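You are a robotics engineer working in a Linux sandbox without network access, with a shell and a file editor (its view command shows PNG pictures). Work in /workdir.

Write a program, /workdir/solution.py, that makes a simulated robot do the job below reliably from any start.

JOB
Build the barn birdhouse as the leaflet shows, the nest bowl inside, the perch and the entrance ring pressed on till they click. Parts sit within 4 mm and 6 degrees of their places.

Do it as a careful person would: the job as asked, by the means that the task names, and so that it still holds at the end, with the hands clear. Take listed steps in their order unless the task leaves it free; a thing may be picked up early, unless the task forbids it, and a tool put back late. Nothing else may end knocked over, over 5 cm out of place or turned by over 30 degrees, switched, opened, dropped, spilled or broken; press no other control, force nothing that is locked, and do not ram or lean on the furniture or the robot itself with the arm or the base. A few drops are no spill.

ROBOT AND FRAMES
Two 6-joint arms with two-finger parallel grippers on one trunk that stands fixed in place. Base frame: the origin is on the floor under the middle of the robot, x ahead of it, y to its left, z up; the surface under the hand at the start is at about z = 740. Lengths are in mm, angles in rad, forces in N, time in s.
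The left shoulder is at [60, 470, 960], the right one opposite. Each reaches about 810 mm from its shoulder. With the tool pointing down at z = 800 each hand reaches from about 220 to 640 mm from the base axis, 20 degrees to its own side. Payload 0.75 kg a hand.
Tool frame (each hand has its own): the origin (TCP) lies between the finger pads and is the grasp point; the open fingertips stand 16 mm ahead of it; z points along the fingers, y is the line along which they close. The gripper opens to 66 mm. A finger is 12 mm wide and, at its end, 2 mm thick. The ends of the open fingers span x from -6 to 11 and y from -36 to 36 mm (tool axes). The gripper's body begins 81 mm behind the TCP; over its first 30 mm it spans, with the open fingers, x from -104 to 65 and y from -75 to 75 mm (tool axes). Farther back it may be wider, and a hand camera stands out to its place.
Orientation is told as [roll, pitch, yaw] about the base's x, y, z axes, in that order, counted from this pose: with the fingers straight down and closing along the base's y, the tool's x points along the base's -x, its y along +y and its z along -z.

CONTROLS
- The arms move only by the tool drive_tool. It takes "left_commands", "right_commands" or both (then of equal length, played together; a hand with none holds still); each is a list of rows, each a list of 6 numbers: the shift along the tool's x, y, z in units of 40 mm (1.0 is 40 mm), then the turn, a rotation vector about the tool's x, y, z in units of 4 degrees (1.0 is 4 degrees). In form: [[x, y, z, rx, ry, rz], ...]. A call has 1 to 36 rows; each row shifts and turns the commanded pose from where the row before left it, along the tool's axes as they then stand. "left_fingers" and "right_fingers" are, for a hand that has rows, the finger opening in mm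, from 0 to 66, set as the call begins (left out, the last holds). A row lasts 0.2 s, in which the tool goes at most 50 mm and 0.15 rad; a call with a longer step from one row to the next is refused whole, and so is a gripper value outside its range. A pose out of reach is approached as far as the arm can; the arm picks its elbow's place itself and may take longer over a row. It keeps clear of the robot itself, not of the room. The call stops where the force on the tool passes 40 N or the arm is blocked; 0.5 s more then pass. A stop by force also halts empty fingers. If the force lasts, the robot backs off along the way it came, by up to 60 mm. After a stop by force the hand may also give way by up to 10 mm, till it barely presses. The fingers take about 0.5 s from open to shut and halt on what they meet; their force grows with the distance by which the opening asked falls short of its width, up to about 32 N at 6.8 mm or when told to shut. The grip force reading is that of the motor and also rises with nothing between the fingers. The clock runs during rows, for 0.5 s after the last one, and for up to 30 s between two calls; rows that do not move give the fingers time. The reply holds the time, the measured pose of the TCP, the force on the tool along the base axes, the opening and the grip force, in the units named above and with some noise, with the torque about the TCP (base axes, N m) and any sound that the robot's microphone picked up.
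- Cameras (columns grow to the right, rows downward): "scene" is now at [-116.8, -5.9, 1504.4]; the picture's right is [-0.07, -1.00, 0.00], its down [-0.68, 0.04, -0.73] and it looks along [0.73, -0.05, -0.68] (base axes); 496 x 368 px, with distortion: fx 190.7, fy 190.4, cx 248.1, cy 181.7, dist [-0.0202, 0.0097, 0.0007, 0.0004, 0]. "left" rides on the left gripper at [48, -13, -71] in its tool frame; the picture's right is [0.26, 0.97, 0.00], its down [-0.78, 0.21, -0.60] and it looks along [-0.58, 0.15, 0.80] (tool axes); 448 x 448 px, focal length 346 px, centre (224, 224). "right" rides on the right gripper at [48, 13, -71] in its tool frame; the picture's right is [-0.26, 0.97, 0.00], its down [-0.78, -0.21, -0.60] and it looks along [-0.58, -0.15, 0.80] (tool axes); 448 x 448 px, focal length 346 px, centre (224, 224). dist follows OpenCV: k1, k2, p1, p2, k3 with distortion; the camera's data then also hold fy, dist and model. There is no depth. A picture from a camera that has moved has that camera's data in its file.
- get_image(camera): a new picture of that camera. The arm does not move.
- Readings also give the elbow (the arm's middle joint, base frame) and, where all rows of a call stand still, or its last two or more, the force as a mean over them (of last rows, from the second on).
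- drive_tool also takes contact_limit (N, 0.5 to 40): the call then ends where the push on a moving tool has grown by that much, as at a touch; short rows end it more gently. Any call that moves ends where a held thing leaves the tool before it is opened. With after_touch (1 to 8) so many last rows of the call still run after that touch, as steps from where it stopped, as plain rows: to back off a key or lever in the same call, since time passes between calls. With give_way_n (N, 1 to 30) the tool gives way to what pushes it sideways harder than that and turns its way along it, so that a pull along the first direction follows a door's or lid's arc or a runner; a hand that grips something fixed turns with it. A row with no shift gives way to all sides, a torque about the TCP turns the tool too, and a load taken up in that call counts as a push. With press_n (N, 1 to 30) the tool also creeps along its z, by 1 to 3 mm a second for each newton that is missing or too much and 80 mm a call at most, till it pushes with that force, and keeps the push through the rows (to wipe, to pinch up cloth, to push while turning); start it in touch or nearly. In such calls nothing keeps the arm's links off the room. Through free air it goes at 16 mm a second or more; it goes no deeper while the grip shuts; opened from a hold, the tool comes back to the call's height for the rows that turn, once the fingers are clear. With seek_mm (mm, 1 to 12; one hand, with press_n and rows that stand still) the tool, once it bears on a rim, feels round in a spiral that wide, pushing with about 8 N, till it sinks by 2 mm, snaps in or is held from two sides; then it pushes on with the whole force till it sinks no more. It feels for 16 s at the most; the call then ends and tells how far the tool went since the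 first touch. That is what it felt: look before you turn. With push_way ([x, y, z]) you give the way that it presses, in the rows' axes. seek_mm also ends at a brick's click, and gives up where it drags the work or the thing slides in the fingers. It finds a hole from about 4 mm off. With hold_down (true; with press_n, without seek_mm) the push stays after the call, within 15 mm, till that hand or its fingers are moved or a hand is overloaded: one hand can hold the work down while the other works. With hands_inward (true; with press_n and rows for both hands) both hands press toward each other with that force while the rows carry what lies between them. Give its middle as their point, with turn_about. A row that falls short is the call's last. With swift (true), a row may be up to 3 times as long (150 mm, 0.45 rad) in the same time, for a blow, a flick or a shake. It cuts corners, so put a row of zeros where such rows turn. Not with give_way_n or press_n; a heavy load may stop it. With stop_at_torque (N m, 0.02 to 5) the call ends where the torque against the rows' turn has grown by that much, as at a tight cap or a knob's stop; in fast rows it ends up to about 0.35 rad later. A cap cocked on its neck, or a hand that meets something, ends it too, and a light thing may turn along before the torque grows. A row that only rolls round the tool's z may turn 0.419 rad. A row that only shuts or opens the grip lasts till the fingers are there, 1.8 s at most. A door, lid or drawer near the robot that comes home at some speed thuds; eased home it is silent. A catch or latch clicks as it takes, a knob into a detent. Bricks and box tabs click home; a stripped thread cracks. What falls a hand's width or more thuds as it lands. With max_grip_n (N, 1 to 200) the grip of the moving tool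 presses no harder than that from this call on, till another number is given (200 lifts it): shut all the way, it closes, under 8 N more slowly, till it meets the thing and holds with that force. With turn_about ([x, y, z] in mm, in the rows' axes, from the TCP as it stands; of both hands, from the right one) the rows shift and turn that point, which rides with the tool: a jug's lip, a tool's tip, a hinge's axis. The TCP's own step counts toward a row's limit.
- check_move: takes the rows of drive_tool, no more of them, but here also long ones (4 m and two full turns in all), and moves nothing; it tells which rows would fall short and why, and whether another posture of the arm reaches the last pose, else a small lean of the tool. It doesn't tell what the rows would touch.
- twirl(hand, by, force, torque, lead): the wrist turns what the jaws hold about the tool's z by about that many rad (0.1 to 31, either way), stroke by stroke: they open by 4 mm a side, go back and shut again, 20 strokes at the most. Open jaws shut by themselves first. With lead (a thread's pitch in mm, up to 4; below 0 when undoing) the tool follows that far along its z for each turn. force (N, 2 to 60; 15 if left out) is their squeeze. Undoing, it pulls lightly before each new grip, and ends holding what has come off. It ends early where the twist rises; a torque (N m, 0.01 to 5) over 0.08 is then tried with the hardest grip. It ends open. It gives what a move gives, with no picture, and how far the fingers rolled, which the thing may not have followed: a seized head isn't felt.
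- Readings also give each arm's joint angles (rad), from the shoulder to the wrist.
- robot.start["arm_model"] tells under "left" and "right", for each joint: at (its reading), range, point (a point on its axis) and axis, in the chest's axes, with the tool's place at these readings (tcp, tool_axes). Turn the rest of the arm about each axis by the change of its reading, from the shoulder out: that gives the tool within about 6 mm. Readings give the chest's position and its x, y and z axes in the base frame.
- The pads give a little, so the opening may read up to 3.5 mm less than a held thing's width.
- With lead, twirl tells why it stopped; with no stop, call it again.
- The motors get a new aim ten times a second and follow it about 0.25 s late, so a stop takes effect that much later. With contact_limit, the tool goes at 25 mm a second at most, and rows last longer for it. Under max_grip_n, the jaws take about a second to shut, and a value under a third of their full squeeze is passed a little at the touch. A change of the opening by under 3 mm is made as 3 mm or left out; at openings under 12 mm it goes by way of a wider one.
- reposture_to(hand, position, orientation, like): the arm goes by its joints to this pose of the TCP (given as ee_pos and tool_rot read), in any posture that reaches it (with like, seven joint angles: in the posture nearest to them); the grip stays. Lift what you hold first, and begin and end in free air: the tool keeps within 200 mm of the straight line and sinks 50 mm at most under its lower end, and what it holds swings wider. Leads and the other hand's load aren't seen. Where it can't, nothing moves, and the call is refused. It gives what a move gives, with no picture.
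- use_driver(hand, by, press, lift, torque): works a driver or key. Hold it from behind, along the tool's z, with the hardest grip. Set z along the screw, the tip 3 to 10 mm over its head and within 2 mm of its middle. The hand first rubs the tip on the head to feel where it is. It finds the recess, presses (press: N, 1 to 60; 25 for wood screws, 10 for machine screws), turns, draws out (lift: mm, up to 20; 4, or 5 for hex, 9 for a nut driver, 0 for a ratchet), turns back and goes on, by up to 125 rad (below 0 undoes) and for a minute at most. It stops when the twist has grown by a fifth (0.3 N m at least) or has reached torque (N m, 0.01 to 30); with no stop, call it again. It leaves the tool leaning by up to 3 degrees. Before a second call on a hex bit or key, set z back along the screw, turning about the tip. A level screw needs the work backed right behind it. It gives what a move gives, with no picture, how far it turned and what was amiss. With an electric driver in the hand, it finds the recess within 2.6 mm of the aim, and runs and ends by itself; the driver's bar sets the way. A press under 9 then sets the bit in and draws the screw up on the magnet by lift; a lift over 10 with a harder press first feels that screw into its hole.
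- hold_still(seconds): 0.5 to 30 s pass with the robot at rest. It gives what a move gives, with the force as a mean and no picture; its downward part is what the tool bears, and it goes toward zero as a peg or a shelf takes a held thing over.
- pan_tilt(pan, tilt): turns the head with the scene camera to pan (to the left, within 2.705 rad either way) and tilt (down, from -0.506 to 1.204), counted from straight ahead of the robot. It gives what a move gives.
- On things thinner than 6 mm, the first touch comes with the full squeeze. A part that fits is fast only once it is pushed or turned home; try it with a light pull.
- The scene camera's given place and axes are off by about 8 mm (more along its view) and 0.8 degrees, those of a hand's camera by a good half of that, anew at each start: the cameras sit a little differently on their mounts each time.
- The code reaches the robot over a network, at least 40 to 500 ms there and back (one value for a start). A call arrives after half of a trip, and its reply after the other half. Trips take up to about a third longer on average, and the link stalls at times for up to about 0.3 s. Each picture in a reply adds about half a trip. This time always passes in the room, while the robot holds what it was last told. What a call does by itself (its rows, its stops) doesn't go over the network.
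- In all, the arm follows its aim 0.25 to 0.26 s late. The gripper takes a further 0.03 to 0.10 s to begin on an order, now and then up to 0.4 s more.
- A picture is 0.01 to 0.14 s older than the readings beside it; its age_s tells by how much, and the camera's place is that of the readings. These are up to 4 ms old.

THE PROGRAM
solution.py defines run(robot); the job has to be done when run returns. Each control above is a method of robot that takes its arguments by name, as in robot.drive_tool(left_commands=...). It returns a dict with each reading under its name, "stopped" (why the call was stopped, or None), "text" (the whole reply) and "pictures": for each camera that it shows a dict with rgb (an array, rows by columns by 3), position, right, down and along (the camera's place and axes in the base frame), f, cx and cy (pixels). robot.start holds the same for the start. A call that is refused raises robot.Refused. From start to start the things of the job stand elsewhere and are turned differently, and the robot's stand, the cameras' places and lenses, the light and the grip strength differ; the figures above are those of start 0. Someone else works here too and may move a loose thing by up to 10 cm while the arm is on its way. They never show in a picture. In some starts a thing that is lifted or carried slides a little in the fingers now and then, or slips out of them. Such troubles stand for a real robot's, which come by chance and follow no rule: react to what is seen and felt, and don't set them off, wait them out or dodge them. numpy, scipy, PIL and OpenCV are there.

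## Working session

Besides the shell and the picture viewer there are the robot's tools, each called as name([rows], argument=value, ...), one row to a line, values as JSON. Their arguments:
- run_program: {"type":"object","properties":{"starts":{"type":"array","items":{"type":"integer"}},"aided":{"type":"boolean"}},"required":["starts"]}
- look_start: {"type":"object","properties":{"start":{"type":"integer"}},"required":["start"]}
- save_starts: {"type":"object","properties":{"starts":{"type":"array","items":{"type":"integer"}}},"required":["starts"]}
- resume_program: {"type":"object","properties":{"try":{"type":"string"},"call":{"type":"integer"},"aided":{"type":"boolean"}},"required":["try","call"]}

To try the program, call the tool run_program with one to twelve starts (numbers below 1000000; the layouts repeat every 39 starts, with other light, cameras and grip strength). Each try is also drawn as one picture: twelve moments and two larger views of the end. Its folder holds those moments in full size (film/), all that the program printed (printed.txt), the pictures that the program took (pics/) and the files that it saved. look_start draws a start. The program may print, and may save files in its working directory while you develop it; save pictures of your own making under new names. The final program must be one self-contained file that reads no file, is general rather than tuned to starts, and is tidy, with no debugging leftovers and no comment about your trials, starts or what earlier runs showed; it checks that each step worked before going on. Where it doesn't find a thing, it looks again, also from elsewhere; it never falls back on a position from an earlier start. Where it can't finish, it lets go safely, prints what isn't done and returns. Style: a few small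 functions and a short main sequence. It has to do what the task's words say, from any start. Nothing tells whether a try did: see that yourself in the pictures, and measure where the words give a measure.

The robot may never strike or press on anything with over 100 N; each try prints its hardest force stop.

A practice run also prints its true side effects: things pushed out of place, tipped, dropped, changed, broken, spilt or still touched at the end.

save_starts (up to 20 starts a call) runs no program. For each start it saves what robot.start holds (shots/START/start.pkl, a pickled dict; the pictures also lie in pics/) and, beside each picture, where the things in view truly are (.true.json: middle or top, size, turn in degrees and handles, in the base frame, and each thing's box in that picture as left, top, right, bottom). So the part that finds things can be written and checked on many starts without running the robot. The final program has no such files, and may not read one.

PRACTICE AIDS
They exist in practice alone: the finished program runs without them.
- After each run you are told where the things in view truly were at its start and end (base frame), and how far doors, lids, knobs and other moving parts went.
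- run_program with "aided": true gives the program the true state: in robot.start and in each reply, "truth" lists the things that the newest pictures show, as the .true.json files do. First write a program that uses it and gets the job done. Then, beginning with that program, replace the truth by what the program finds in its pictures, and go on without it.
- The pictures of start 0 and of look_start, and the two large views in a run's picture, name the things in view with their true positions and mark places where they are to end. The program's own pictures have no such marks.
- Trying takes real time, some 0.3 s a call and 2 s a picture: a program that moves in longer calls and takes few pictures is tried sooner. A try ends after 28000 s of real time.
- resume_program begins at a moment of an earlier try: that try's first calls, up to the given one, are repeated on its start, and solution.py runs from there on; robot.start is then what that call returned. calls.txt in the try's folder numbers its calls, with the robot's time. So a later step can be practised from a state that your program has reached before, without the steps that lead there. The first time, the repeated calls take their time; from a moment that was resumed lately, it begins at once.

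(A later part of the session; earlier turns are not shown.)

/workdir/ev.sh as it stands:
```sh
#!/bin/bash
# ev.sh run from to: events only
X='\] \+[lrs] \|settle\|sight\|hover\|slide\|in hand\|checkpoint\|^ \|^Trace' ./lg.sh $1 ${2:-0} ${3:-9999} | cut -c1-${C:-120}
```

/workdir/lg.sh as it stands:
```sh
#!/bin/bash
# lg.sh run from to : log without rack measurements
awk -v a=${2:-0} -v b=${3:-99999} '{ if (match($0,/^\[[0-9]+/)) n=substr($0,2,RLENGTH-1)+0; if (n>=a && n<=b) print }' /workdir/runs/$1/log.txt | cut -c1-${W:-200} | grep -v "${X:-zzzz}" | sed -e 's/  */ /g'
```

run_program(starts=[366,386,387,388,389,390,391,392,393,394,395,396])

```text
start 366: the program ran to its end; ended at 242 s after 65 calls; force stops 0; side effects: none; picture: runs/053_start366/film.png
truly, at the start (base frame, mm): birdhouse floor middle [521.0, -92.0, 759.0], turned -94.0 degrees; nest bowl middle [390.0, -230.0, 763.0], turned -90.0 degrees; front gable middle [625.0, 110.0, 820.0], turned -90.0 degrees; flower gable middle [630.0, 255.0, 820.0], turned -90.0 degrees; window wall middle [530.0, 252.0, 804.0], turned -90.0 degrees; roof panel middle [630.0, -325.0, 783.0], turned -174.0 degrees; window wall middle [530.0, 108.0, 804.0], turned -90.0 degrees; roof panel middle [560.0, -325.0, 783.0], turned -174.0 degrees; ridge beam middle [382.0, 73.0, 765.0], turned 124.0 degrees; wooden cupola middle [420.0, 346.0, 761.0], turned 55.0 degrees; cupola roof middle [377.0, 182.0, 758.0], turned -96.0 degrees; rooster vane middle [475.0, -272.0, 772.0], turned -90.0 degrees; entrance ring middle [379.0, -299.0, 752.0], turned -166.0 degrees; wooden perch middle [588.0, -441.0, 752.0], turned -139.0 degrees; birdhouse project board middle [500.0, -70.0, 749.0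], turned -90.0 degrees
truly, at the end (base frame, mm): birdhouse floor middle [521.0, -92.0, 759.0], turned -94.0 degrees; nest bowl middle [390.0, -230.0, 763.0], turned -90.0 degrees; front gable middle [626.0, 110.0, 820.0], turned -90.0 degrees; flower gable middle [630.0, 255.0, 820.0], turned -90.0 degrees; window wall middle [530.0, 252.0, 804.0], turned -90.0 degrees; roof panel middle [630.0, -325.0, 783.0], turned -174.0 degrees; window wall middle [530.0, 108.0, 804.0], turned -90.0 degrees; roof panel middle [560.0, -325.0, 783.0], turned -174.0 degrees; ridge beam middle [385.0, 75.0, 765.0], turned 128.0 degrees; wooden cupola middle [420.0, 346.0, 761.0], turned 55.0 degrees; cupola roof middle [377.0, 182.0, 758.0], turned -96.0 degrees; rooster vane middle [475.0, -272.0, 772.0], turned -90.0 degrees; entrance ring middle [379.0, -299.0, 752.0], turned -166.0 degrees; wooden perch middle [588.0, -441.0, 752.0], turned -139.0 degrees; birdhouse project board middle [500.0, -70.0, 749.0], turned -90.0 degrees
floor: the beam is not where it was
floor: the left arm finds no free way
floor: the left arm finds no free way
floor: the left arm finds no free way
floor: the left arm finds no free way
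floor: the left arm finds no free way
floor: the left arm finds no free way
floor: the left arm finds no free way
FAILED Trouble('the left arm finds no free way')

start 386: the program ran to its end; ended at 1510 s after 741 calls; force stops 0; side effects: none; picture: runs/053_start386/film.png
truly, at the start (base frame, mm): birdhouse floor middle [403.0, 16.0, 759.0], turned 10.0 degrees; nest bowl middle [417.0, -152.0, 763.0], turned 92.0 degrees; front gable middle [625.0, 160.0, 820.0], turned -90.0 degrees; flower gable middle [630.0, 305.0, 820.0], turned -90.0 degrees; window wall middle [530.0, 302.0, 804.0], turned -90.0 degrees; roof panel middle [630.0, -275.0, 783.0], turned -34.0 degrees; window wall middle [530.0, 158.0, 804.0], turned -90.0 degrees; roof panel middle [560.0, -275.0, 783.0], turned -34.0 degrees; ridge beam middle [437.0, 256.0, 765.0], turned 0.0 degrees; wooden cupola middle [508.0, 391.0, 761.0], turned -178.0 degrees; cupola roof middle [355.0, 348.0, 758.0], turned -79.0 degrees; rooster vane middle [475.0, -221.0, 772.0], turned -90.0 degrees; entrance ring middle [336.0, -331.0, 752.0], turned 31.0 degrees; wooden perch middle [447.0, -400.0, 752.0], turned -106.0 degrees; birdhouse project board middle [500.0, -20.0, 749.0], turned -90.0 degrees
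truly, at the end (base frame, mm): birdhouse floor middle [389.0, 8.0, 759.0], turned 2.0 degrees; front gable middle [391.0, -40.0, 833.0], turned 2.0 degrees; flower gable middle [387.0, 73.0, 833.0], turned 2.0 degrees; roof panel middle [346.0, 17.0, 890.0], turned -178.0 degrees; window wall middle [335.0, 17.0, 817.0], turned -88.0 degrees; roof panel middle [432.0, 20.0, 890.0], turned 2.0 degrees; ridge beam middle [389.0, 20.0, 910.0], turned 2.0 degrees; wooden cupola middle [389.0, 20.0, 936.0], turned -178.0 degrees; cupola roof middle [390.0, 21.0, 958.0], turned 2.0 degrees; rooster vane middle [391.0, 21.0, 984.0], turned 3.0 degrees
first panel: the first panel does not go in
cupola: the cupola is not where it was
ALL DONE []

start 387: the program ran to its end; ended at 1749 s after 785 calls; force stops 0; side effects: none; picture: runs/053_start387/film.png
truly, at the start (base frame, mm): birdhouse floor middle [566.0, -283.0, 759.0], turned 6.0 degrees; nest bowl middle [427.0, -155.0, 763.0], turned 158.0 degrees; front gable middle [626.0, -45.0, 820.0], turned -90.0 degrees; flower gable middle [631.0, 100.0, 820.0], turned -90.0 degrees; window wall middle [531.0, 97.0, 804.0], turned -90.0 degrees; roof panel middle [630.0, -480.0, 783.0], turned -178.0 degrees; window wall middle [531.0, -47.0, 804.0], turned -90.0 degrees; roof panel middle [560.0, -480.0, 783.0], turned -178.0 degrees; ridge beam middle [475.0, -8.0, 765.0], turned -165.0 degrees; wooden cupola middle [448.0, 183.0, 762.0], turned 27.0 degrees; cupola roof middle [339.0, 38.0, 758.0], turned 92.0 degrees; rooster vane middle [475.0, -426.0, 772.0], turned -90.0 degrees; entrance ring middle [334.0, -263.0, 752.0], turned 51.0 degrees; wooden perch middle [393.0,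 -603.0, 752.0], turned -87.0 degrees; birdhouse project board middle [500.0, -224.0, 749.0], turned -90.0 degrees
truly, at the end (base frame, mm): birdhouse floor middle [389.0, 2.0, 759.0], turned -2.0 degrees; front gable middle [388.0, -47.0, 833.0], turned -2.0 degrees; flower gable middle [391.0, 65.0, 833.0], turned -1.0 degrees; roof panel middle [347.0, 13.0, 890.0], turned 178.0 degrees; window wall middle [336.0, 13.0, 817.0], turned -92.0 degrees; roof panel middle [433.0, 10.0, 890.0], turned -2.0 degrees; ridge beam middle [390.0, 11.0, 910.0], turned 179.0 degrees; wooden cupola middle [390.0, 11.0, 936.0], turned -1.0 degrees; cupola roof middle [390.0, 11.0, 958.0], turned 180.0 degrees; rooster vane middle [391.0, 10.0, 984.0], turned 0.0 degrees; birdhouse project board middle [481.0, -228.0, 749.0], turned -92.0 degrees
cupola: the cupola is not where it was
ALL DONE []

start 388: the program ran to its end; ended at 1263 s after 637 calls; force stops 0; side effects: none; picture: runs/053_start388/film.png
truly, at the start (base frame, mm): birdhouse floor middle [380.0, -119.0, 759.0], turned -107.0 degrees; nest bowl middle [586.0, -171.0, 763.0], turned 38.0 degrees; front gable middle [575.0, 60.0, 820.0], turned -90.0 degrees; flower gable middle [580.0, 205.0, 820.0], turned -90.0 degrees; window wall middle [480.0, 202.0, 804.0], turned -90.0 degrees; roof panel middle [580.0, -375.0, 783.0], turned -98.0 degrees; window wall middle [480.0, 58.0, 804.0], turned -90.0 degrees; roof panel middle [510.0, -375.0, 783.0], turned -98.0 degrees; ridge beam middle [423.0, 126.0, 765.0], turned 6.0 degrees; wooden cupola middle [377.0, 251.0, 763.0], turned -29.0 degrees; cupola roof middle [293.0, 29.0, 758.0], turned 72.0 degrees; rooster vane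 middle [425.0, -322.0, 772.0], turned -90.0 degrees; entrance ring middle [325.0, -339.0, 752.0], turned -156.0 degrees; wooden perch middle [435.0, -510.0, 752.0], turned 59.0 degrees; birdhouse project board middle [450.0, -120.0, 749.0], turned -90.0 degrees
truly, at the end (base frame, mm): birdhouse floor middle [354.0, 4.0, 759.0], turned 1.0 degrees; front gable middle [355.0, -45.0, 833.0], turned 1.0 degrees; flower gable middle [353.0, 68.0, 833.0], turned 1.0 degrees; roof panel middle [310.0, 13.0, 890.0], turned -179.0 degrees; window wall middle [300.0, 13.0, 817.0], turned -89.0 degrees; roof panel middle [397.0, 15.0, 890.0], turned 1.0 degrees; ridge beam middle [354.0, 14.0, 910.0], turned 1.0 degrees; wooden cupola middle [354.0, 14.0, 936.0], turned 91.0 degrees; cupola roof middle [354.0, 14.0, 958.0], turned -178.0 degrees; rooster vane middle [355.0, 14.0, 984.0], turned 2.0 degrees
ALL DONE []

start 389: the program ran to its end; ended at 1579 s after 776 calls; force stops 0; side effects: none; picture: runs/053_start389/film.png
truly, at the start (base frame, mm): birdhouse floor middle [409.0, -34.0, 759.0], turned 0.0 degrees; nest bowl middle [585.0, -186.0, 763.0], turned 51.0 degrees; front gable middle [625.0, 110.0, 820.0], turned -90.0 degrees; flower gable middle [630.0, 255.0, 820.0], turned -90.0 degrees; window wall middle [530.0, 252.0, 804.0], turned -90.0 degrees; roof panel middle [630.0, -325.0, 783.0], turned -39.0 degrees; window wall middle [530.0, 108.0, 804.0], turned -90.0 degrees; roof panel middle [560.0, -325.0, 783.0], turned -39.0 degrees; ridge beam middle [332.0, 239.0, 765.0], turned 2.0 degrees; wooden cupola middle [426.0, 329.0, 763.0], turned 23.0 degrees; cupola roof middle [369.0, 105.0, 758.0], turned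 -52.0 degrees; rooster vane middle [475.0, -272.0, 772.0], turned -90.0 degrees; entrance ring middle [425.0, -316.0, 752.0], turned 28.0 degrees; wooden perch middle [507.0, -467.0, 752.0], turned -35.0 degrees; birdhouse project board middle [500.0, -70.0, 749.0], turned -90.0 degrees
truly, at the end (base frame, mm): birdhouse floor middle [386.0, 6.0, 759.0], turned 3.0 degrees; front gable middle [388.0, -43.0, 833.0], turned 3.0 degrees; flower gable middle [383.0, 70.0, 833.0], turned 2.0 degrees; roof panel middle [342.0, 14.0, 890.0], turned -177.0 degrees; window wall middle [331.0, 13.0, 817.0], turned -88.0 degrees; roof panel middle [428.0, 18.0, 890.0], turned 3.0 degrees; ridge beam middle [385.0, 17.0, 910.0], turned 3.0 degrees; wooden cupola middle [385.0, 17.0, 936.0], turned -178.0 degrees; cupola roof middle [385.0, 18.0, 958.0], turned -178.0 degrees; rooster vane middle [386.0, 18.0, 984.0], turned 3.0 degrees
first panel: the first panel does not go in
cupola: the cupola is not where it was
ALL DONE []

start 390: the program ran to its end; ended at 1488 s after 735 calls; force stops 0; side effects: none; picture: runs/053_start390/film.png
truly, at the start (base frame, mm): birdhouse floor middle [460.0, -33.0, 759.0], turned -103.0 degrees; nest bowl middle [372.0, -174.0, 763.0], turned 97.0 degrees; front gable middle [575.0, 160.0, 820.0], turned -90.0 degrees; flower gable middle [580.0, 305.0, 820.0], turned -90.0 degrees; window wall middle [480.0, 302.0, 804.0], turned -90.0 degrees; roof panel middle [580.0, -275.0, 783.0], turned -170.0 degrees; window wall middle [480.0, 158.0, 804.0], turned -90.0 degrees; roof panel middle [510.0, -275.0, 783.0], turned -170.0 degrees; ridge beam middle [334.0, 244.0, 765.0], turned -87.0 degrees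; wooden cupola middle [340.0, 365.0, 763.0], turned -139.0 degrees; cupola roof middle [284.0, 101.0, 758.0], turned 177.0 degrees; rooster vane middle [425.0, -221.0, 772.0], turned -90.0 degrees; entrance ring middle [313.0, -350.0, 752.0], turned 109.0 degrees; wooden perch middle [385.0, -387.0, 752.0], turned -8.0 degrees; birdhouse project board middle [450.0, -20.0, 749.0], turned -90.0 degrees; birdhouse leaflet middle [745.0, -21.0, 873.0], turned -88.0 degrees
truly, at the end (base frame, mm): birdhouse floor middle [358.0, 6.0, 759.0], turned -1.0 degrees; front gable middle [357.0, -43.0, 833.0], turned -1.0 degrees; flower gable middle [359.0, 70.0, 833.0], turned -1.0 degrees; roof panel middle [315.0, 17.0, 890.0], turned 179.0 degrees; window wall middle [304.0, 17.0, 817.0], turned -91.0 degrees; roof panel middle [401.0, 15.0, 890.0], turned -1.0 degrees; ridge beam middle [358.0, 17.0, 910.0], turned -1.0 degrees; wooden cupola middle [358.0, 17.0, 936.0], turned -1.0 degrees; cupola roof middle [358.0, 17.0, 958.0], turned 179.0 degrees; rooster vane middle [360.0, 17.0, 984.0], turned 0.0 degrees
ALL DONE []

start 391: the program ran to its end; ended at 1518 s after 769 calls; force stops 0; side effects: none; picture: runs/053_start391/film.png
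truly, at the start (base frame, mm): birdhouse floor middle [391.0, -113.0, 759.0], turned -89.0 degrees; nest bowl middle [360.0, -252.0, 763.0], turned -179.0 degrees; front gable middle [577.0, 56.0, 820.0], turned -89.0 degrees; flower gable middle [580.0, 201.0, 820.0], turned -89.0 degrees; window wall middle [480.0, 197.0, 804.0], turned -89.0 degrees; roof panel middle [586.0, -379.0, 783.0], turned -91.0 degrees; window wall middle [481.0, 53.0, 804.0], turned -89.0 degrees; roof panel middle [516.0, -380.0, 783.0], turned -91.0 degrees; ridge beam middle [345.0, 137.0, 765.0], turned -93.0 degrees; wooden cupola middle [407.0, 204.0, 763.0], turned -10.0 degrees; cupola roof middle [299.0, 193.0, 758.0], turned 134.0 degrees; rooster vane middle [430.0, -328.0, 772.0], turned -89.0 degrees; entrance ring middle [320.0, -333.0, 752.0], turned 151.0 degrees; wooden perch middle [477.0, -453.0, 752.0], turned 133.0 degrees; birdhouse project board middle [453.0, -126.0, 749.0], turned -89.0 degrees
truly, at the end (base frame, mm): birdhouse floor middle [354.0, 4.0, 759.0], turned 0.0 degrees; front gable middle [354.0, -45.0, 833.0], turned -1.0 degrees; flower gable middle [355.0, 68.0, 833.0], turned 0.0 degrees; roof panel middle [311.0, 14.0, 890.0], turned 180.0 degrees; window wall middle [300.0, 14.0, 817.0], turned -90.0 degrees; roof panel middle [397.0, 13.0, 890.0], turned 0.0 degrees; ridge beam middle [354.0, 13.0, 910.0], turned 180.0 degrees; wooden cupola middle [355.0, 13.0, 936.0], turned 90.0 degrees; cupola roof middle [355.0, 14.0, 958.0], turned -179.0 degrees; rooster vane middle [356.0, 14.0, 984.0], turned 1.0 degrees
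first panel: the first panel does not go in
first panel: the first panel does not go in
ALL DONE []

start 392: the program ran to its end; ended at 1370 s after 728 calls; force stops 0; side effects: none; picture: runs/053_start392/film.png
truly, at the start (base frame, mm): birdhouse floor middle [470.0, -20.0, 759.0], turned -90.0 degrees; nest bowl middle [415.0, -152.0, 763.0], turned -37.0 degrees; front gable middle [625.0, 160.0, 820.0], turned -90.0 degrees; flower gable middle [630.0, 305.0, 820.0], turned -90.0 degrees; window wall middle [530.0, 302.0, 804.0], turned -90.0 degrees; roof panel middle [630.0, -275.0, 783.0], turned -158.0 degrees; window wall middle [530.0, 158.0, 804.0], turned -90.0 degrees; roof panel middle [560.0, -275.0, 783.0], turned -158.0 degrees; ridge beam middle [471.0, 175.0, 765.0], turned 25.0 degrees; wooden cupola middle [359.0, 364.0, 763.0], turned -17.0 degrees; cupola roof middle [340.0, 301.0, 758.0], turned -179.0 degrees; rooster vane middle [475.0, -222.0, 772.0], turned -90.0 degrees; entrance ring middle [500.0, -302.0, 752.0], turned -158.0 degrees; wooden perch middle [371.0, -326.0, 752.0], turned 73.0 degrees; birdhouse project board middle [500.0, -20.0, 749.0], turned -90.0 degrees
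truly, at the end (base frame, mm): birdhouse floor middle [388.0, 8.0, 759.0], turned 2.0 degrees; front gable middle [390.0, -41.0, 833.0], turned 2.0 degrees; flower gable middle [387.0, 72.0, 833.0], turned 2.0 degrees; roof panel middle [345.0, 17.0, 890.0], turned -178.0 degrees; window wall middle [334.0, 16.0, 817.0], turned -89.0 degrees; roof panel middle [431.0, 19.0, 890.0], turned 2.0 degrees; ridge beam middle [388.0, 18.0, 910.0], turned 2.0 degrees; wooden cupola middle [389.0, 19.0, 936.0], turned 92.0 degrees; cupola roof middle [389.0, 19.0, 958.0], turned -178.0 degrees; rooster vane middle [390.0, 19.0, 984.0], turned 2.0 degrees
cupola: the cupola is not where it was
ALL DONE []

start 393: the program ran to its end; ended at 1550 s after 812 calls; force stops 0; side effects: none; picture: runs/053_start393/film.png
truly, at the start (base frame, mm): birdhouse floor middle [394.0, -40.0, 759.0], turned -171.0 degrees; nest bowl middle [648.0, -60.0, 763.0], turned -109.0 degrees; front gable middle [625.0, 160.0, 820.0], turned -90.0 degrees; flower gable middle [630.0, 305.0, 820.0], turned -90.0 degrees; window wall middle [530.0, 302.0, 804.0], turned -90.0 degrees; roof panel middle [630.0, -275.0, 783.0], turned -22.0 degrees; window wall middle [530.0, 158.0, 804.0], turned -90.0 degrees; roof panel middle [560.0, -275.0, 783.0], turned -22.0 degrees; ridge beam middle [438.0, 161.0, 765.0], turned 22.0 degrees; cupola roof middle [422.0, 281.0, 758.0], turned -93.0 degrees; rooster vane middle [475.0, -222.0, 772.0], turned -90.0 degrees; entrance ring middle [481.0, -305.0, 752.0], turned -138.0 degrees; birdhouse project board middle [500.0, -20.0, 749.0], turned -90.0 degrees
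truly, at the end (base frame, mm): birdhouse floor middle [404.0, 2.0, 759.0], turned 0.0 degrees; front gable middle [404.0, -46.0, 833.0], turned 0.0 degrees; flower gable middle [404.0, 66.0, 833.0], turned 0.0 degrees; roof panel middle [361.0, 12.0, 890.0], turned -180.0 degrees; window wall middle [350.0, 12.0, 817.0], turned -90.0 degrees; roof panel middle [447.0, 12.0, 890.0], turned 0.0 degrees; ridge beam middle [404.0, 13.0, 910.0], turned 0.0 degrees; wooden cupola middle [404.0, 13.0, 936.0], turned 1.0 degrees; cupola roof middle [404.0, 12.0, 958.0], turned 1.0 degrees; rooster vane middle [405.0, 12.0, 984.0], turned 1.0 degrees
first panel: the first panel does not go in
ALL DONE []

start 394: the program ran to its end; ended at 1606 s after 838 calls; force stops 0; side effects: none; picture: runs/053_start394/film.png
truly, at the start (base frame, mm): birdhouse floor middle [441.0, -48.0, 759.0], turned 2.0 degrees; nest bowl middle [547.0, -199.0, 763.0], turned 107.0 degrees; front gable middle [675.0, 110.0, 820.0], turned -90.0 degrees; flower gable middle [680.0, 255.0, 820.0], turned -90.0 degrees; window wall middle [580.0, 252.0, 804.0], turned -90.0 degrees; roof panel middle [680.0, -325.0, 783.0], turned -23.0 degrees; window wall middle [580.0, 108.0, 804.0], turned -90.0 degrees; roof panel middle [610.0, -325.0, 783.0], turned -23.0 degrees; ridge beam middle [740.0, 223.0, 747.0], turned 178.0 degrees; wooden cupola middle [444.0, 306.0, 763.0], turned -81.0 degrees; cupola roof middle [463.0, 136.0, 758.0], turned -26.0 degrees; rooster vane middle [525.0, -272.0, 772.0], turned -90.0 degrees; entrance ring middle [412.0, -270.0, 752.0], turned 12.0 degrees; wooden perch middle [431.0, -434.0, 752.0], turned -39.0 degrees; birdhouse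 project board middle [550.0, -70.0, 749.0], turned -90.0 degrees
truly, at the end (base frame, mm): birdhouse floor middle [443.0, 8.0, 759.0], turned 2.0 degrees; front gable middle [445.0, -41.0, 833.0], turned 2.0 degrees; flower gable middle [441.0, 72.0, 833.0], turned 2.0 degrees; roof panel middle [400.0, 17.0, 890.0], turned -178.0 degrees; window wall middle [389.0, 16.0, 817.0], turned -88.0 degrees; roof panel middle [486.0, 19.0, 890.0], turned 2.0 degrees; ridge beam middle [443.0, 19.0, 910.0], turned 2.0 degrees; wooden cupola middle [443.0, 19.0, 936.0], turned 92.0 degrees; cupola roof middle [444.0, 19.0, 958.0], turned 2.0 degrees; rooster vane middle [445.0, 19.0, 984.0], turned 2.0 degrees
bowl: the bowl is not where it was
far wall: the far wall sticks
ALL DONE []

start 395: the program ran to its end; ended at 1032 s after 396 calls; force stops 1, the hardest at 40 N; side effects: none; picture: runs/053_start395/film.png
truly, at the start (base frame, mm): birdhouse floor middle [567.0, -1.0, 759.0], turned -96.0 degrees; nest bowl middle [407.0, -118.0, 763.0], turned -98.0 degrees; front gable middle [620.0, 208.0, 820.0], turned -89.0 degrees; flower gable middle [622.0, 353.0, 820.0], turned -89.0 degrees; window wall middle [522.0, 348.0, 804.0], turned -89.0 degrees; roof panel middle [635.0, -226.0, 783.0], turned -175.0 degrees; window wall middle [525.0, 204.0, 804.0], turned -89.0 degrees; roof panel middle [565.0, -228.0, 783.0], turned -175.0 degrees; ridge beam middle [446.0, 205.0, 765.0], turned 137.0 degrees; wooden cupola middle [373.0, 384.0, 763.0], turned -115.0 degrees; cupola roof middle [328.0, -64.0, 758.0], turned -103.0 degrees; rooster vane middle [478.0, -176.0, 772.0], turned -89.0 degrees; entrance ring middle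 [329.0, -132.0, 751.0], turned -160.0 degrees; wooden perch middle [535.0, -312.0, 752.0], turned 80.0 degrees; birdhouse project board middle [499.0, 26.0, 749.0], turned -89.0 degrees
truly, at the end (base frame, mm): birdhouse floor middle [403.0, -6.0, 759.0], turned 0.0 degrees; nest bowl middle [438.0, -247.0, 771.0], turned -28.0 degrees; front gable middle [621.0, 208.0, 820.0], turned -89.0 degrees; flower gable middle [622.0, 354.0, 820.0], turned -89.0 degrees; window wall middle [522.0, 348.0, 804.0], turned -89.0 degrees; roof panel middle [635.0, -226.0, 783.0], turned -11.0 degrees; window wall middle [525.0, 204.0, 804.0], turned -89.0 degrees; roof panel middle [565.0, -228.0, 783.0], turned -11.0 degrees; ridge beam middle [446.0, 205.0, 765.0], turned 137.0 degrees; wooden cupola middle [373.0, 384.0, 763.0], turned -115.0 degrees; cupola roof middle [479.0, -264.0, 758.0], turned -133.0 degrees; rooster vane middle [479.0, -176.0, 772.0], turned -89.0 degrees; entrance ring middle [332.0, -135.0, 752.0], turned -155.0 degrees; wooden perch middle [535.0, -312.0, 752.0], turned 80.0 degrees
floor: the right arm was stopped
bowl: the bowl is not where it was
bowl: the bowl is not where it was
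bowl: the bowl is not where it was
bowl: the bowl is not where it was
bowl: the bowl is not where it was
bowl: the bowl is not where it was
bowl: the bowl is not where it was
bowl: the bowl is not where it was
FAILED Lost('the bowl is not where it was')

start 396: the program ran to its end; ended at 1708 s after 711 calls; force stops 0; side effects: none; picture: runs/053_start396/film.png
truly, at the start (base frame, mm): birdhouse floor middle [412.0, 23.0, 759.0], turned -90.0 degrees; nest bowl middle [586.0, 25.0, 763.0], turned -127.0 degrees; front gable middle [569.0, 202.0, 820.0], turned -90.0 degrees; flower gable middle [574.0, 347.0, 820.0], turned -90.0 degrees; window wall middle [474.0, 344.0, 804.0], turned -90.0 degrees; roof panel middle [571.0, -233.0, 783.0], turned -158.0 degrees; window wall middle [473.0, 200.0, 804.0], turned -90.0 degrees; roof panel middle [501.0, -233.0, 783.0], turned -158.0 degrees; ridge beam middle [362.0, 292.0, 765.0], turned 179.0 degrees; wooden cupola middle [324.0, 415.0, 763.0], turned -120.0 degrees; cupola roof middle [276.0, 5.0, 758.0], turned -28.0 degrees; rooster vane middle [416.0, -179.0, 772.0], turned -90.0 degrees; entrance ring middle [332.0, -198.0, 752.0], turned 113.0 degrees; wooden perch middle [321.0, -288.0, 752.0], turned 67.0 degrees; birdhouse project board middle [442.0, 23.0, 749.0], turned -90.0 degrees
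truly, at the end (base frame, mm): birdhouse floor middle [341.0, 7.0, 759.0], turned 0.0 degrees; front gable middle [341.0, -42.0, 833.0], turned 0.0 degrees; flower gable middle [341.0, 71.0, 833.0], turned 0.0 degrees; roof panel middle [298.0, 17.0, 890.0], turned 180.0 degrees; window wall middle [287.0, 17.0, 817.0], turned -90.0 degrees; roof panel middle [384.0, 16.0, 890.0], turned 0.0 degrees; ridge beam middle [341.0, 17.0, 910.0], turned 0.0 degrees; wooden cupola middle [341.0, 17.0, 936.0], turned 90.0 degrees; cupola roof middle [342.0, 18.0, 958.0], turned -180.0 degrees; rooster vane middle [343.0, 18.0, 984.0], turned 0.0 degrees
second panel: the second panel sticks
ALL DONE []
```

```bash
cd /workdir; ./lg.sh 053_start366 30 70 | cut -c1-170 | head -90
```

```text
[31 124s] r floor: ok q0.79 f0.69 n318 s0.8 d0.1/0.1
[31 124s] r vane: ok q0.47 f0.67 n92 s1.5 d0.5/0.2
[31 124s] spot score beam 0
[31 124s] spot score hat 0
[31 124s] spot score ring 0
[31 124s] spot score cupola 0
[31 124s] spot score perch 0
[33 131s] r first panel: ok q0.86 f0.87 n156 s3.9 d2.4/0.2
[33 131s] r vane: ok q0.55 f0.53 n156 s3.2 d1.3/0.1
[33 131s] spot score beam 0
[33 131s] spot score hat 0
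[33 131s] spot score ring 0.83
[33 131s] r spot ring: [ 382. -297. 754.] yaw -0 (0.2s)
[33 131s] spot score cupola 0
[33 131s] spot score perch 0.86
[33 131s] r spot perch: [ 593. -438. 753.] yaw 8 (1.0s)
[36 142s] l far wall: ok q0.91 f0.86 n312 s4.3 d5.0/0.4
[36 142s] spot score beam 0
[36 142s] spot score hat 0.81
[36 142s] l spot hat: [375. 183. 746.] yaw 84 (0.6s)
[36 142s] spot score cupola 0.98
[36 142s] l spot cupola: [415. 346. 742.] yaw 57 (0.3s)
[38 146s] l near wall: ok q0.90 f0.85 n280 s3.9 d1.5/0.3
[38 146s] l hat: ok q0.59 f0.67 n226 s3.2 d1.6/0.5
[38 146s] spot score beam 0.9
[38 146s] l spot beam: [382. 74. 748.] yaw 125 (4.1s)
[38 146s] == checkpoint survey
[38 146s] relay beam right 7.328111911934581 [ 424.12 -391.96 750.03]
[41 162s] r beam: ok q0.44 f0.76 n186 s1.4 d0.9/0.5
[43 163s] r beam: ok q0.51 f0.73 n197 s2.3 d1.6/0.4
[45 166s] settle 1 [ 0.68 -0.28 1.71 -0.21 0. 0.16] -0.5
[46 168s] gripped beam 12.7 [ 0.58 0.34 -1.44 -0.1 0.01 -0.16]
[48 170s] r beam: ok q0.38 f0.54 n221 s1.8 d2.2/5.3
[48 170s] in hand beam 12.7 [-1.31 -0.45 1.26 5.22 -0.36 0.43]
[51 180s] r beam: NO q0.48 f0.45 n177 s1.2 d3.0/5.5 x6
[51 180s] TROUBLE the beam is not where it was
[54 189s] l beam: ok q0.63 f0.64 n357 s1.7 d1.0/2.5
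[57 204s] r beam: ok q0.47 f0.54 n231 s2.6 d0.7/2.4
[59 208s] settle 1 [ 0.89 -0.08 0.9 0.16 -0.16 -0.02] -2.6
[60 210s] set down [ 1.28 -3.42 5.68 -0.74 -0.47 -0.02]
[63 213s] r beam: ok q0.62 f0.75 n193 s1.6 d2.1/4.4
[63 213s] relay beam right 7.067218283585725 [ 423.88 -391.79 750.03]
[63 213s] TROUBLE the left arm finds no free way
[63 213s] relay beam right 7.067218283585725 [ 423.88 -391.79 750.03]
[63 213s] TROUBLE the left arm finds no free way
[63 213s] relay beam right 7.067218283585725 [ 423.88 -391.79 750.03]
[63 213s] TROUBLE the left arm finds no free way
[63 213s] relay beam right 7.067218283585725 [ 423.88 -391.79 750.03]
[63 213s] TROUBLE the left arm finds no free way
[63 213s] relay beam right 7.067218283585725 [ 423.88 -391.79 750.03]
[63 213s] TROUBLE the left arm finds no free way
[63 213s] relay beam right 7.067218283585725 [ 423.88 -391.79 750.03]
[63 213s] TROUBLE the left arm finds no free way
[63 213s] relay beam right 7.067218283585725 [ 423.88 -391.79 750.03]
[63 213s] TROUBLE the left arm finds no free way
[63 213s] Traceback (most recent call last):
 File "/workdir/devrun.py", line 84, in whole
 b.mount(name); checkpoint(b,name)
 ~~~~~~~^^^^^^
 File "/workdir/bird.py", line 2415, in mount
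 if self.advance(name):
 ~~~~~~~~~~~~^^^^^^
 File "/workdir/bird.py", line 2352, in advance
 if name != "floor" or self.clear_of(self.in_the_way):
 ~~~~~~~~~~~~~^^^^^^^^^^^^^^^^^
 File "/workdir/bird.py", line 2253, in clear_of
 if not self.shift_aside(name, self.site()):
 ~~~~~~~~~~~~~~~~^^^^^^^^^^^^^^^^^^^
 File "/workdir/bird.py", line 1894, in shift_aside
 self.pick(name, move)
 ~~~~~~~~~^^^^^^^^^^^^
 File "/workdir/bird.py", line 1816, in pick
 self.arms[OTHER[hand]].park()
 ~~~~~~~~~~~~~~~~~~~~~~~~~~~^^
 File "/workdir/bird.py", line 1010, in park
 self.travel(PARK[self.hand])
 ~~~~~~~~~~~^^^^^^^^^^^^^^^^^
 File "/workdir/bird.py", line 999, in travel
 way = level_route(self.world, room, goal, *bulk) if self.load == "floor" else route(room, self.joints(), goal, *bulk)
 ~~~~~^^^^^^^^^^^^^^^^^^^^^^^^^^^^^^^^^^
 File "/workdir/bird.py", line 840, in route
 return route(room, start, goal, opening, load, margin - 8)
 File "/workdir/bird.py", line 840, in route
 return route(room, start, goal, opening, load, margin - 8)
 File "/workdir/bird.py", line 841, in route
 raise Trouble(f"the {room.hand} arm finds no free way")
bird.Trouble: the left arm finds no free way
```

```bash
cd /workdir && C=150 ./ev.sh 053_start395 0 400 | head -90
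```

```text
[4 10s] spot score board 0.61
[4 10s] spot score floor 0.82
[12 44s] spot score beam 0
[12 44s] spot score bowl 0
[12 44s] spot score hat 0
[12 44s] spot score ring 0
[12 44s] spot score cupola 0
[12 44s] spot score perch 0
[15 57s] spot score beam 0
[15 57s] spot score bowl 0
[15 57s] spot score hat 0
[15 57s] spot score ring 0
[15 57s] spot score cupola 0
[15 57s] spot score perch 0.92
[17 63s] spot score beam 0
[17 63s] spot score bowl 0
[17 63s] spot score hat 0
[17 63s] spot score ring 0
[17 63s] spot score cupola 0
[26 105s] spot score beam 0
[26 105s] spot score bowl 0
[26 105s] spot score hat 0
[26 105s] spot score ring 0
[26 105s] spot score cupola 0
[29 116s] spot score beam 0
[29 116s] spot score bowl 0
[29 116s] spot score hat 0
[29 116s] spot score ring 0
[29 116s] spot score cupola 0
[32 126s] spot score beam 0
[32 126s] spot score bowl 0
[32 126s] spot score hat 0
[32 126s] spot score ring 0
[32 126s] spot score cupola 0
[34 131s] spot score beam 0
[34 131s] spot score bowl 0
[34 131s] spot score hat 0
[34 131s] spot score ring 0
[34 131s] spot score cupola 0
[37 145s] spot score beam 0
[37 145s] spot score bowl 0
[37 145s] spot score hat 0
[37 145s] spot score ring 0
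[37 145s] spot score cupola 1.01
[39 148s] spot score beam 0.94
[39 148s] spot score bowl 0
[39 148s] spot score hat 0
[39 148s] spot score ring 0
[42 162s] spot score bowl 0.89
[42 162s] spot score hat 0.89
[42 162s] spot score ring 0.92
[42 162s] relay bowl right 11.31015991241103 [ 392.19 -220.21 745.65]
[50 176s] gripped bowl 50.7 [ 0.23 -0.1 1.09 0.07 -0. 0.09]
[57 188s] set down [ 0.18 -0.5 0.75 -0.37 -0.15 0.26]
[60 192s] relay hat right 11.514962856963384 [ 473.66 -267.69 745.83]
[67 203s] gripped hat 25.4 [ 0.02 -0.42 -0.04 -0.04 -0.08 0.25]
[74 216s] set down [ 1.08 0.59 1.29 0.1 -0.33 0.59]
[77 220s] relay ring right 11.911809062939975 [ 395.96 -345.13 751.81]
[84 232s] gripped ring 46.8 [-0.25 -1.21 0.06 0.01 -0.27 -0.05]
[92 246s] !! drive_tool stopped in row 8 (right hand): the force on the tool passed its limit at 40 N (the readings are from after the stop); the comm
[92 246s] TROUBLE the right arm was stopped
[99 260s] set down [ 2.17 -2.2 0.24 -0.37 -0.04 0.44]
[102 264s] plan floor right -5.7 z [ 0. 0.62 -0.79]
[102 264s] relay floor left 2.458074045924897 [425.08 5.93 771.5 ]
[111 288s] entered [ 0.84 1.26 -1.17 -0.12 0.2 -0.24]
[112 289s] gripped floor 28.5 [ 1.74 0.25 -0.72 -0.1 0.25 -1.2 ]
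[113 292s] skid [-0.82 1.06 1.11 0.8 0.58 1.81]
[115 294s] level route 1 [1. 1. 1. 1. 1. 1.] 0.12984658131082005
[121 309s] set down [ 0.22 1.07 0.73 0.28 -0.16 -0.28]
[124 313s] plan floor left 8.3 z [ 0.5 -0. -0.87]
[132 333s] entered [ 0.21 -0.33 -1.8 0.13 -0.1 -0.28]
[133 334s] gripped floor 26.9 [ 1.47 -1.45 -1.82 -0.03 -0.11 -0.54]
[134 335s] skid [-0.73 1.07 1.02 -0.54 0.76 -2. ]
[136 338s] level route 1 [ 1. 1. 1. 1. 1. 1. 1. 15. 23. 24. 25. 21. 24. 24. 23. 24. 8. 1. 1. 1. 1. 1. 1. 1. 2.] 1.554844788825273
[144 374s] set down [ 1.48 -0.48 -0.22 0.01 -0.13 0.19]
[147 377s] plan bowl right 10.5 z [-0.5 0. -0.87]
[150 391s] TROUBLE the bowl is not where it was
[152 393s] spot score bowl 0
[154 396s] spot score bowl 0
[157 407s] spot score bowl 0
[159 409s] spot score bowl 0
[162 422s] spot score bowl 0
[164 425s] spot score bowl 0
[167 436s] spot score bowl 0
[169 439s] spot score bowl 0
[171 444s] spot score bowl 0
[174 453s] spot score bowl 0
[176 457s] spot score bowl 0
[179 468s] spot score bowl 0
[183 479s] spot score bowl 0
```

```bash
cd /workdir && cat src/s6_arm.py
```

```text
# ---------------------------------------------------------------- moving an arm

PARK = {"left": np.array([-.25, -.45, 1.95, 0, 1.45, 0]), "right": np.array([.25, -.45, 1.95, 0, 1.45, 0])}
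DRAG = np.array([2.5, 16.8, 6.6, 2.3, 3.6, 2.6]) / 1000
LADEN = np.array([0, -.03, -.005, 0, 0, 0])
ROW_UNITS = np.repeat([40, np.radians(4)], 3)
OPEN = 66
GRIPPING, WEIGHTS = shift(PAD) @ spin(X, 180), np.array([1, 1, .3, 18, 18, 18])


def read_pose(reply, hand):
    turn = Rotation.from_euler("xyz", reply[hand + "_tool_rot"]).as_matrix()
    return pose(turn @ DOWN, reply[hand + "_ee_pos"])


def rows_between(first, second, mm):
    """Joint rows from the first posture (left out) to the second, about mm apart."""
    count = 1 + int(np.abs((second - first) * LEVERS.clip(300)).max() / mm)
    return np.linspace(first, second, count + 1)[1:]


def route(room, start, goal, opening, load=None, margin=22):
    """Postures joined by straight joint moves that keep clear of everything, the wider the better."""
    ends = np.minimum(room.clearance([start, goal], opening, load) - 2, margin)

    def toll(first, second):
        rows, total = rows_between(first, second, 18), 0
        need = [end + .1 * norm((rows - joints) * LEVERS, axis=1) for end, joints in zip(ends, (start, goal))]
        need = np.minimum(np.minimum(*need), margin)
        for k in range(min(3, len(rows)))[::-1]:
            clear = room.clearance(rows[k::3], opening, load)
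            if (clear < need[k::3]).any():
                return np.inf
            total += (np.maximum(22 - clear, 0) ** 2).sum() * .2
        return total

    def raised(joints):
        tool = forward(room.hand, joints)
        ways = [Z * 60, Z * 140, Z * 50 - tool[:3, 2] * 50, Z * 110 - tool[:3, 2] * 90, -tool[:3, 2] * 70]
        ways += [Z * 25 + way * 35 for way in (X, -X, Y, -Y)] * bool(room.clearance(joints, opening, load) < 12)
        return [*backward(room.hand, [shift(way) @ tool for way in ways]), joints - [0, .15, 0, 0, 0, 0],
                joints - [0, .4, -.15, 0, 0, 0]]

    rng = np.random.default_rng(0)
    vias = raised(start) + raised(goal) + [PARK[room.hand]]
    vias += [start + (goal - start) * rng.uniform(0, 1, 6) + rng.normal([0, -.3, .1, 0, 0, 0], .25) for _ in range(30)]
    vias = [via for via in vias if leeway(via) > 0 and room.clearance(via, opening, load)[0] > 8]
    nodes = np.array([start, goal] + vias)
    length = norm((nodes[:, None] - nodes) * LEVERS, axis=2) + 40
    queue, done = [(0, 0, [0], True)], set()
    while queue:
        bound, cost, way, checked = heapq.heappop(queue)
        if way[-1] in done or bound == np.inf:
            continue
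        if not checked:
            extra = toll(*nodes[way[-2:]])
            heapq.heappush(queue, (bound + extra, cost + extra, way, True))
        elif way[-1] == 1:
            return nodes[way]
        else:
            done.add(way[-1])
            for node, total in enumerate(cost + length[way[-1]]):
                heapq.heappush(queue, (total + length[node, 1] - 40, total, way + [node], False))
    if margin > 8:
        return route(room, start, goal, opening, load, margin - 8)
    raise Trouble(f"the {room.hand} arm finds no free way")


def level_route(world, room, goal, opening, load):
    """Postures that carry the heavy floor on low and level, round things rather than over them; else any route."""
    hand, held, things = room.hand, world.pose("floor", room.hand), world.obstacles(["floor"], ground=False)

    def toll(rows):
        tools, clear = forward(hand, rows), room.clearance(rows, opening, load)
        shadow = (load @ tools[:, :3, :3].transpose(0, 2, 1) + tools[:, None, :3, 3]) * [1, 1, 0] + Z * (BOARD + 9)
        beside = distances(shadow, things).min(1)
        return 1 + np.maximum(22 - beside, 0) ** 2 / 60 + np.maximum(22 - clear, 0) ** 3 / 40

    spots = np.array([shift(x, y, 0) for x in range(-80, 241, 20) for y in range(-240, 241, 20)])
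    frames = spots[:, None] @ forward(hand, goal) @ held @ np.array([spin(Z, yaw) for yaw in range(0, 360, 12)])
    joints = backward(hand, frames.reshape(-1, 4, 4) @ inv(held))
    joints = joints[(leeway(joints) > .02) & (joints[:, 1] < max(1.06, goal[1], world.joints(hand)[1]) + .02)]
    joints = np.vstack([world.joints(hand), goal, joints])
    frames, tolls = forward(hand, joints) @ held, np.concatenate([toll(rows) for rows in np.array_split(joints, 60)])
    tree = KDTree(np.c_[frames[:, :2, 3], frames[:, :2, 0] * 90, joints * 25])
    steps = tree.sparse_distance_matrix(tree, 38, output_type="coo_matrix")
    steps.data = (steps.data + 1) * tolls[steps.col]
    onward, way = dijkstra(steps.tocsr(), indices=1, return_predecessors=True)[1], [0]
    while onward[way[-1]] >= 0:
        way.append(onward[way[-1]])
    log('level route', way[-1], tolls[way].round(), to_twist(frames[1] @ inv(frames[0]))[5])
    if way[-1] != 1 or tolls[way].max() > max(70, *tolls[:2]):
        return route(room, joints[0], goal, opening, load)
    return np.vstack([joints[0], (joints[way[:-1]] + joints[way[1:]]) / 2, goal])


class Arm:
    """Drives one arm in true joint angles, making up for the friction in its soft joints."""

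    def __init__(self, robot, world, hand):
        self.robot, self.world, self.hand = robot, world, hand
        self.sag, self.drag, self.sense = np.array([0, -.004, -.001, 0, 0, 0]), DRAG, np.zeros(6)
        self.command, self.load, self.heard = read_pose(robot.start, hand), None, ""
        self.note(robot.start)
        self.aim = self.joints()

    def joints(self):
        return self.world.joints(self.hand)

    def tool(self):
        return forward(self.hand, self.joints())

    def note(self, reply):
        for hand in HANDS:
            self.world.read[hand] = backward(hand, read_pose(reply, hand))
            self.world.opening[hand] = reply[hand + "_gripper_width"]
        self.reply = reply

    def send(self, commands, fingers=None):
        """Plays rows of commanded joint angles."""
        zero = self.joints() - self.world.read[self.hand]
        poses, rows = [self.command], []
        for target in forward(self.hand, np.atleast_2d(commands) - zero):
            mm, degrees = gap(poses[-1], target)
            for left in range(1 + int(max(mm / 46, degrees / 8.2)), 0, -1):
                rows.append(np.rint(to_twist(inv(poses[-1]) @ target) / left / ROW_UNITS * 400) / 400)
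                poses.append(poses[-1] @ to_pose(rows[-1] * ROW_UNITS))
        grip = {} if fingers is None else {self.hand + "_fingers": float(fingers)}
        for first in range(0, len(rows), 36):
            chunk = np.array(rows[first:first + 36]).tolist()
            self.note(self.robot.drive_tool(**{self.hand + "_commands": chunk}, **grip))
            self.heard += str(self.reply.get("heard", ""))
            self.command = poses[first + len(chunk)]
            if self.reply["stopped"]:
                self.command, self.aim = read_pose(self.reply, self.hand), self.joints()
                self.sense = np.zeros(6)
                self.check_load()
                raise Trouble(f"the {self.hand} arm was stopped")
            if "out of reach" in self.reply["text"]:
                self.command, self.aim = read_pose(self.reply, self.hand), self.joints()
                raise Trouble(f"the {self.hand} arm fell short")

    def lead(self, joints):
        """The command that takes the joints on to these angles, across their dead bands."""
        moving = np.abs(joints - self.aim) * LEVERS > .2
        self.sense, self.aim = np.where(moving, [np.sign(joints - self.aim), joints], [self.sense, self.aim])
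        return joints + self.sag + self.sense * self.drag

    def learn(self, goal):
        """Corrects sag and drag by where the joints came to rest after a free move."""
        short = np.clip(goal - self.joints(), -.02, .02)
        self.sag = self.sag + short * [.35, .6, .4, .35, .35, .3]
        self.drag = np.clip(self.drag + np.clip(short * self.sense, -.004, .004) * .1, DRAG * .4, DRAG * 1.7)

    def follow(self, rows, fingers=None, free=True):
        """Plays rows of joint angles. A move in touch goes on from the last aim, a free one from where the arm is."""
        if free:
            self.aim, self.sense = self.joints(), np.zeros(6)
        commands = [self.lead(joints) for joints in rows]
        self.send(commands + commands[-1:], fingers)
        if free:
            self.learn(rows[-1])

    def supple(self, tools, tip, weights, resting=True):
        """Joint rows for tool poses with the sticky shoulder at rest or easing in; the others keep the tip on its way."""
        rows = backward(self.hand, tools)
        easing = (self.aim[1] - rows[0, 1]) * np.maximum(1 - np.arange(len(rows)) / 7, 0)
        slope = weights[:, None] * (adjoint(inv(tools[-1] @ tip)) @ screws(self.hand, rows[-1]))
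        way = np.insert(-np.linalg.lstsq(np.delete(slope, 1, 1), slope[:, 1], rcond=None)[0], 1, 1)
        give = .04 / np.abs(way).max()
        return rows + np.outer(np.clip(self.joints()[1] - rows[:, 1] if resting else easing, -give, give), way)

    def settle(self, tool, within, tip=GRIPPING, weights=WEIGHTS):
        """Runs up to a pose along the tip's axis, again and again till the tip (in the tool's frame) is in place."""
        def miss(joints):
            return to_twist(inv(tool @ tip) @ forward(self.hand, joints) @ tip)
        tools = np.array([tool @ tip @ shift(0, 0, back) @ inv(tip) for back in (4, 4, 2, 0)])
        for turn, limit in enumerate(within * np.linspace(1, 1.8, 7)):
            rows = self.supple(tools, tip, weights)
            resting = norm(miss(rows[-1]) * weights) < limit * .6 and abs(rows[-1, 1] - self.joints()[1]) < .0003
            self.follow(rows if resting else backward(self.hand, tools[-1:]))
            log('      settle', int(resting), miss(self.joints()) * [1, 1, 1, 57, 57, 57], round(1000 * (self.joints() - backward(self.hand, tool))[1], 1))
            left = miss(self.joints())
            if norm(left * weights) < limit * (resting or within > .7) or turn and norm(left[:3]) > 7:
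                return

    def line(self, tool, mm):
        distance, degrees = gap(self.tool(), tool)
        count = 1 + int(max(distance, degrees * 3) / mm)
        rows = backward(self.hand, [between(self.tool(), tool, (k + 1) / count) for k in range(count)])
        if leeway(rows).min() < -.07 or np.abs(np.diff(np.r_[[self.joints()], rows], axis=0)).max() > .6:
            raise Trouble(f"the {self.hand} arm can't go straight there")
        return rows

    def glide(self, tool, mm=10, fingers=None, free=True):
        self.follow(self.line(tool, mm), fingers, free)

    def haul(self, way):
        """Draws what the hand grips along a way, leading the soft arm by as much as it takes."""
        start, lead = self.tool(), np.zeros(3)
        for _ in range(9):
            miss = start[:3, 3] + way - self.tool()[:3, 3]
            log('      haul', miss, lead, self.reply[self.hand + '_ft_force'])
            if miss @ unit(way) < 4:
                return
            leads = np.linspace(lead, lead + unit(miss) * min(norm(miss), 16), 6)[1:]
            self.follow(backward(self.hand, [shift(lead) @ start for lead in leads]), free=False)
            lead = leads[-1]

    def check_load(self):
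        if self.load and self.world.opening[self.hand] < 3:
            raise Lost(self.load)

    def carried(self):
        return carry(self.world.pose(self.load, self.hand), HULLS[self.load]) if self.load else None

    def travel(self, goal, fingers=None):
        """Goes round everything to a posture, slowly where it passes close and after a stop by force."""
        if leeway(goal) < -.06:
            raise Trouble(f"the {self.hand} arm does not reach that far")
        bulk = max(self.world.opening[self.hand], fingers or 0), self.carried()
        for pace in np.array([1, .5, .3]) * {None: 19, "floor": 10}.get(self.load, 14):
            room = Room(self.world, self.hand, [self.load])
            way = level_route(self.world, room, goal, *bulk) if self.load == "floor" else route(room, self.joints(), goal, *bulk)
            rows = np.vstack([rows_between(a, b, pace * np.clip(min(a[2], b[2]), .4, 1)) for a, b in zip(way, way[1:])])
            rows = rows[(room.clearance(rows, *bulk) < 22) | (np.arange(len(rows))[::-1] % 2 == 0)]
            braking = [rows[-2] * (1 - share) + rows[-1] * share for share in (.65, .9, 1)] if len(rows) > 1 else rows
            with contextlib.suppress(Trouble):
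                return self.follow(np.vstack([rows[:-1], braking]), fingers)
            self.check_load()
        raise Trouble(f"the {self.hand} arm is held up")

    def park(self):
        if norm((self.joints() - PARK[self.hand]) * LEVERS) > 40:
            self.travel(PARK[self.hand])

    def grip(self, opening):
        """Sets the fingers, again if that is stopped. Gives the width that they reach."""
        self.heard = ""
        for _ in range(3):
            self.aim, self.sense = self.joints(), np.zeros(6)
            with contextlib.suppress(Trouble):
                self.send([self.aim + self.sag] * 4, opening)
                break
        return self.world.opening[self.hand]

    def let_go(self, opening):
        self.sag, self.load = self.unladen if self.load else self.sag, None
        self.grip(opening)
        self.glide(self.tool() @ shift(0, 0, -BACK_OFF), 7)


HULLS = {name: shape.hull() for name, shape in SHAPES.items() if name != "board"}
```

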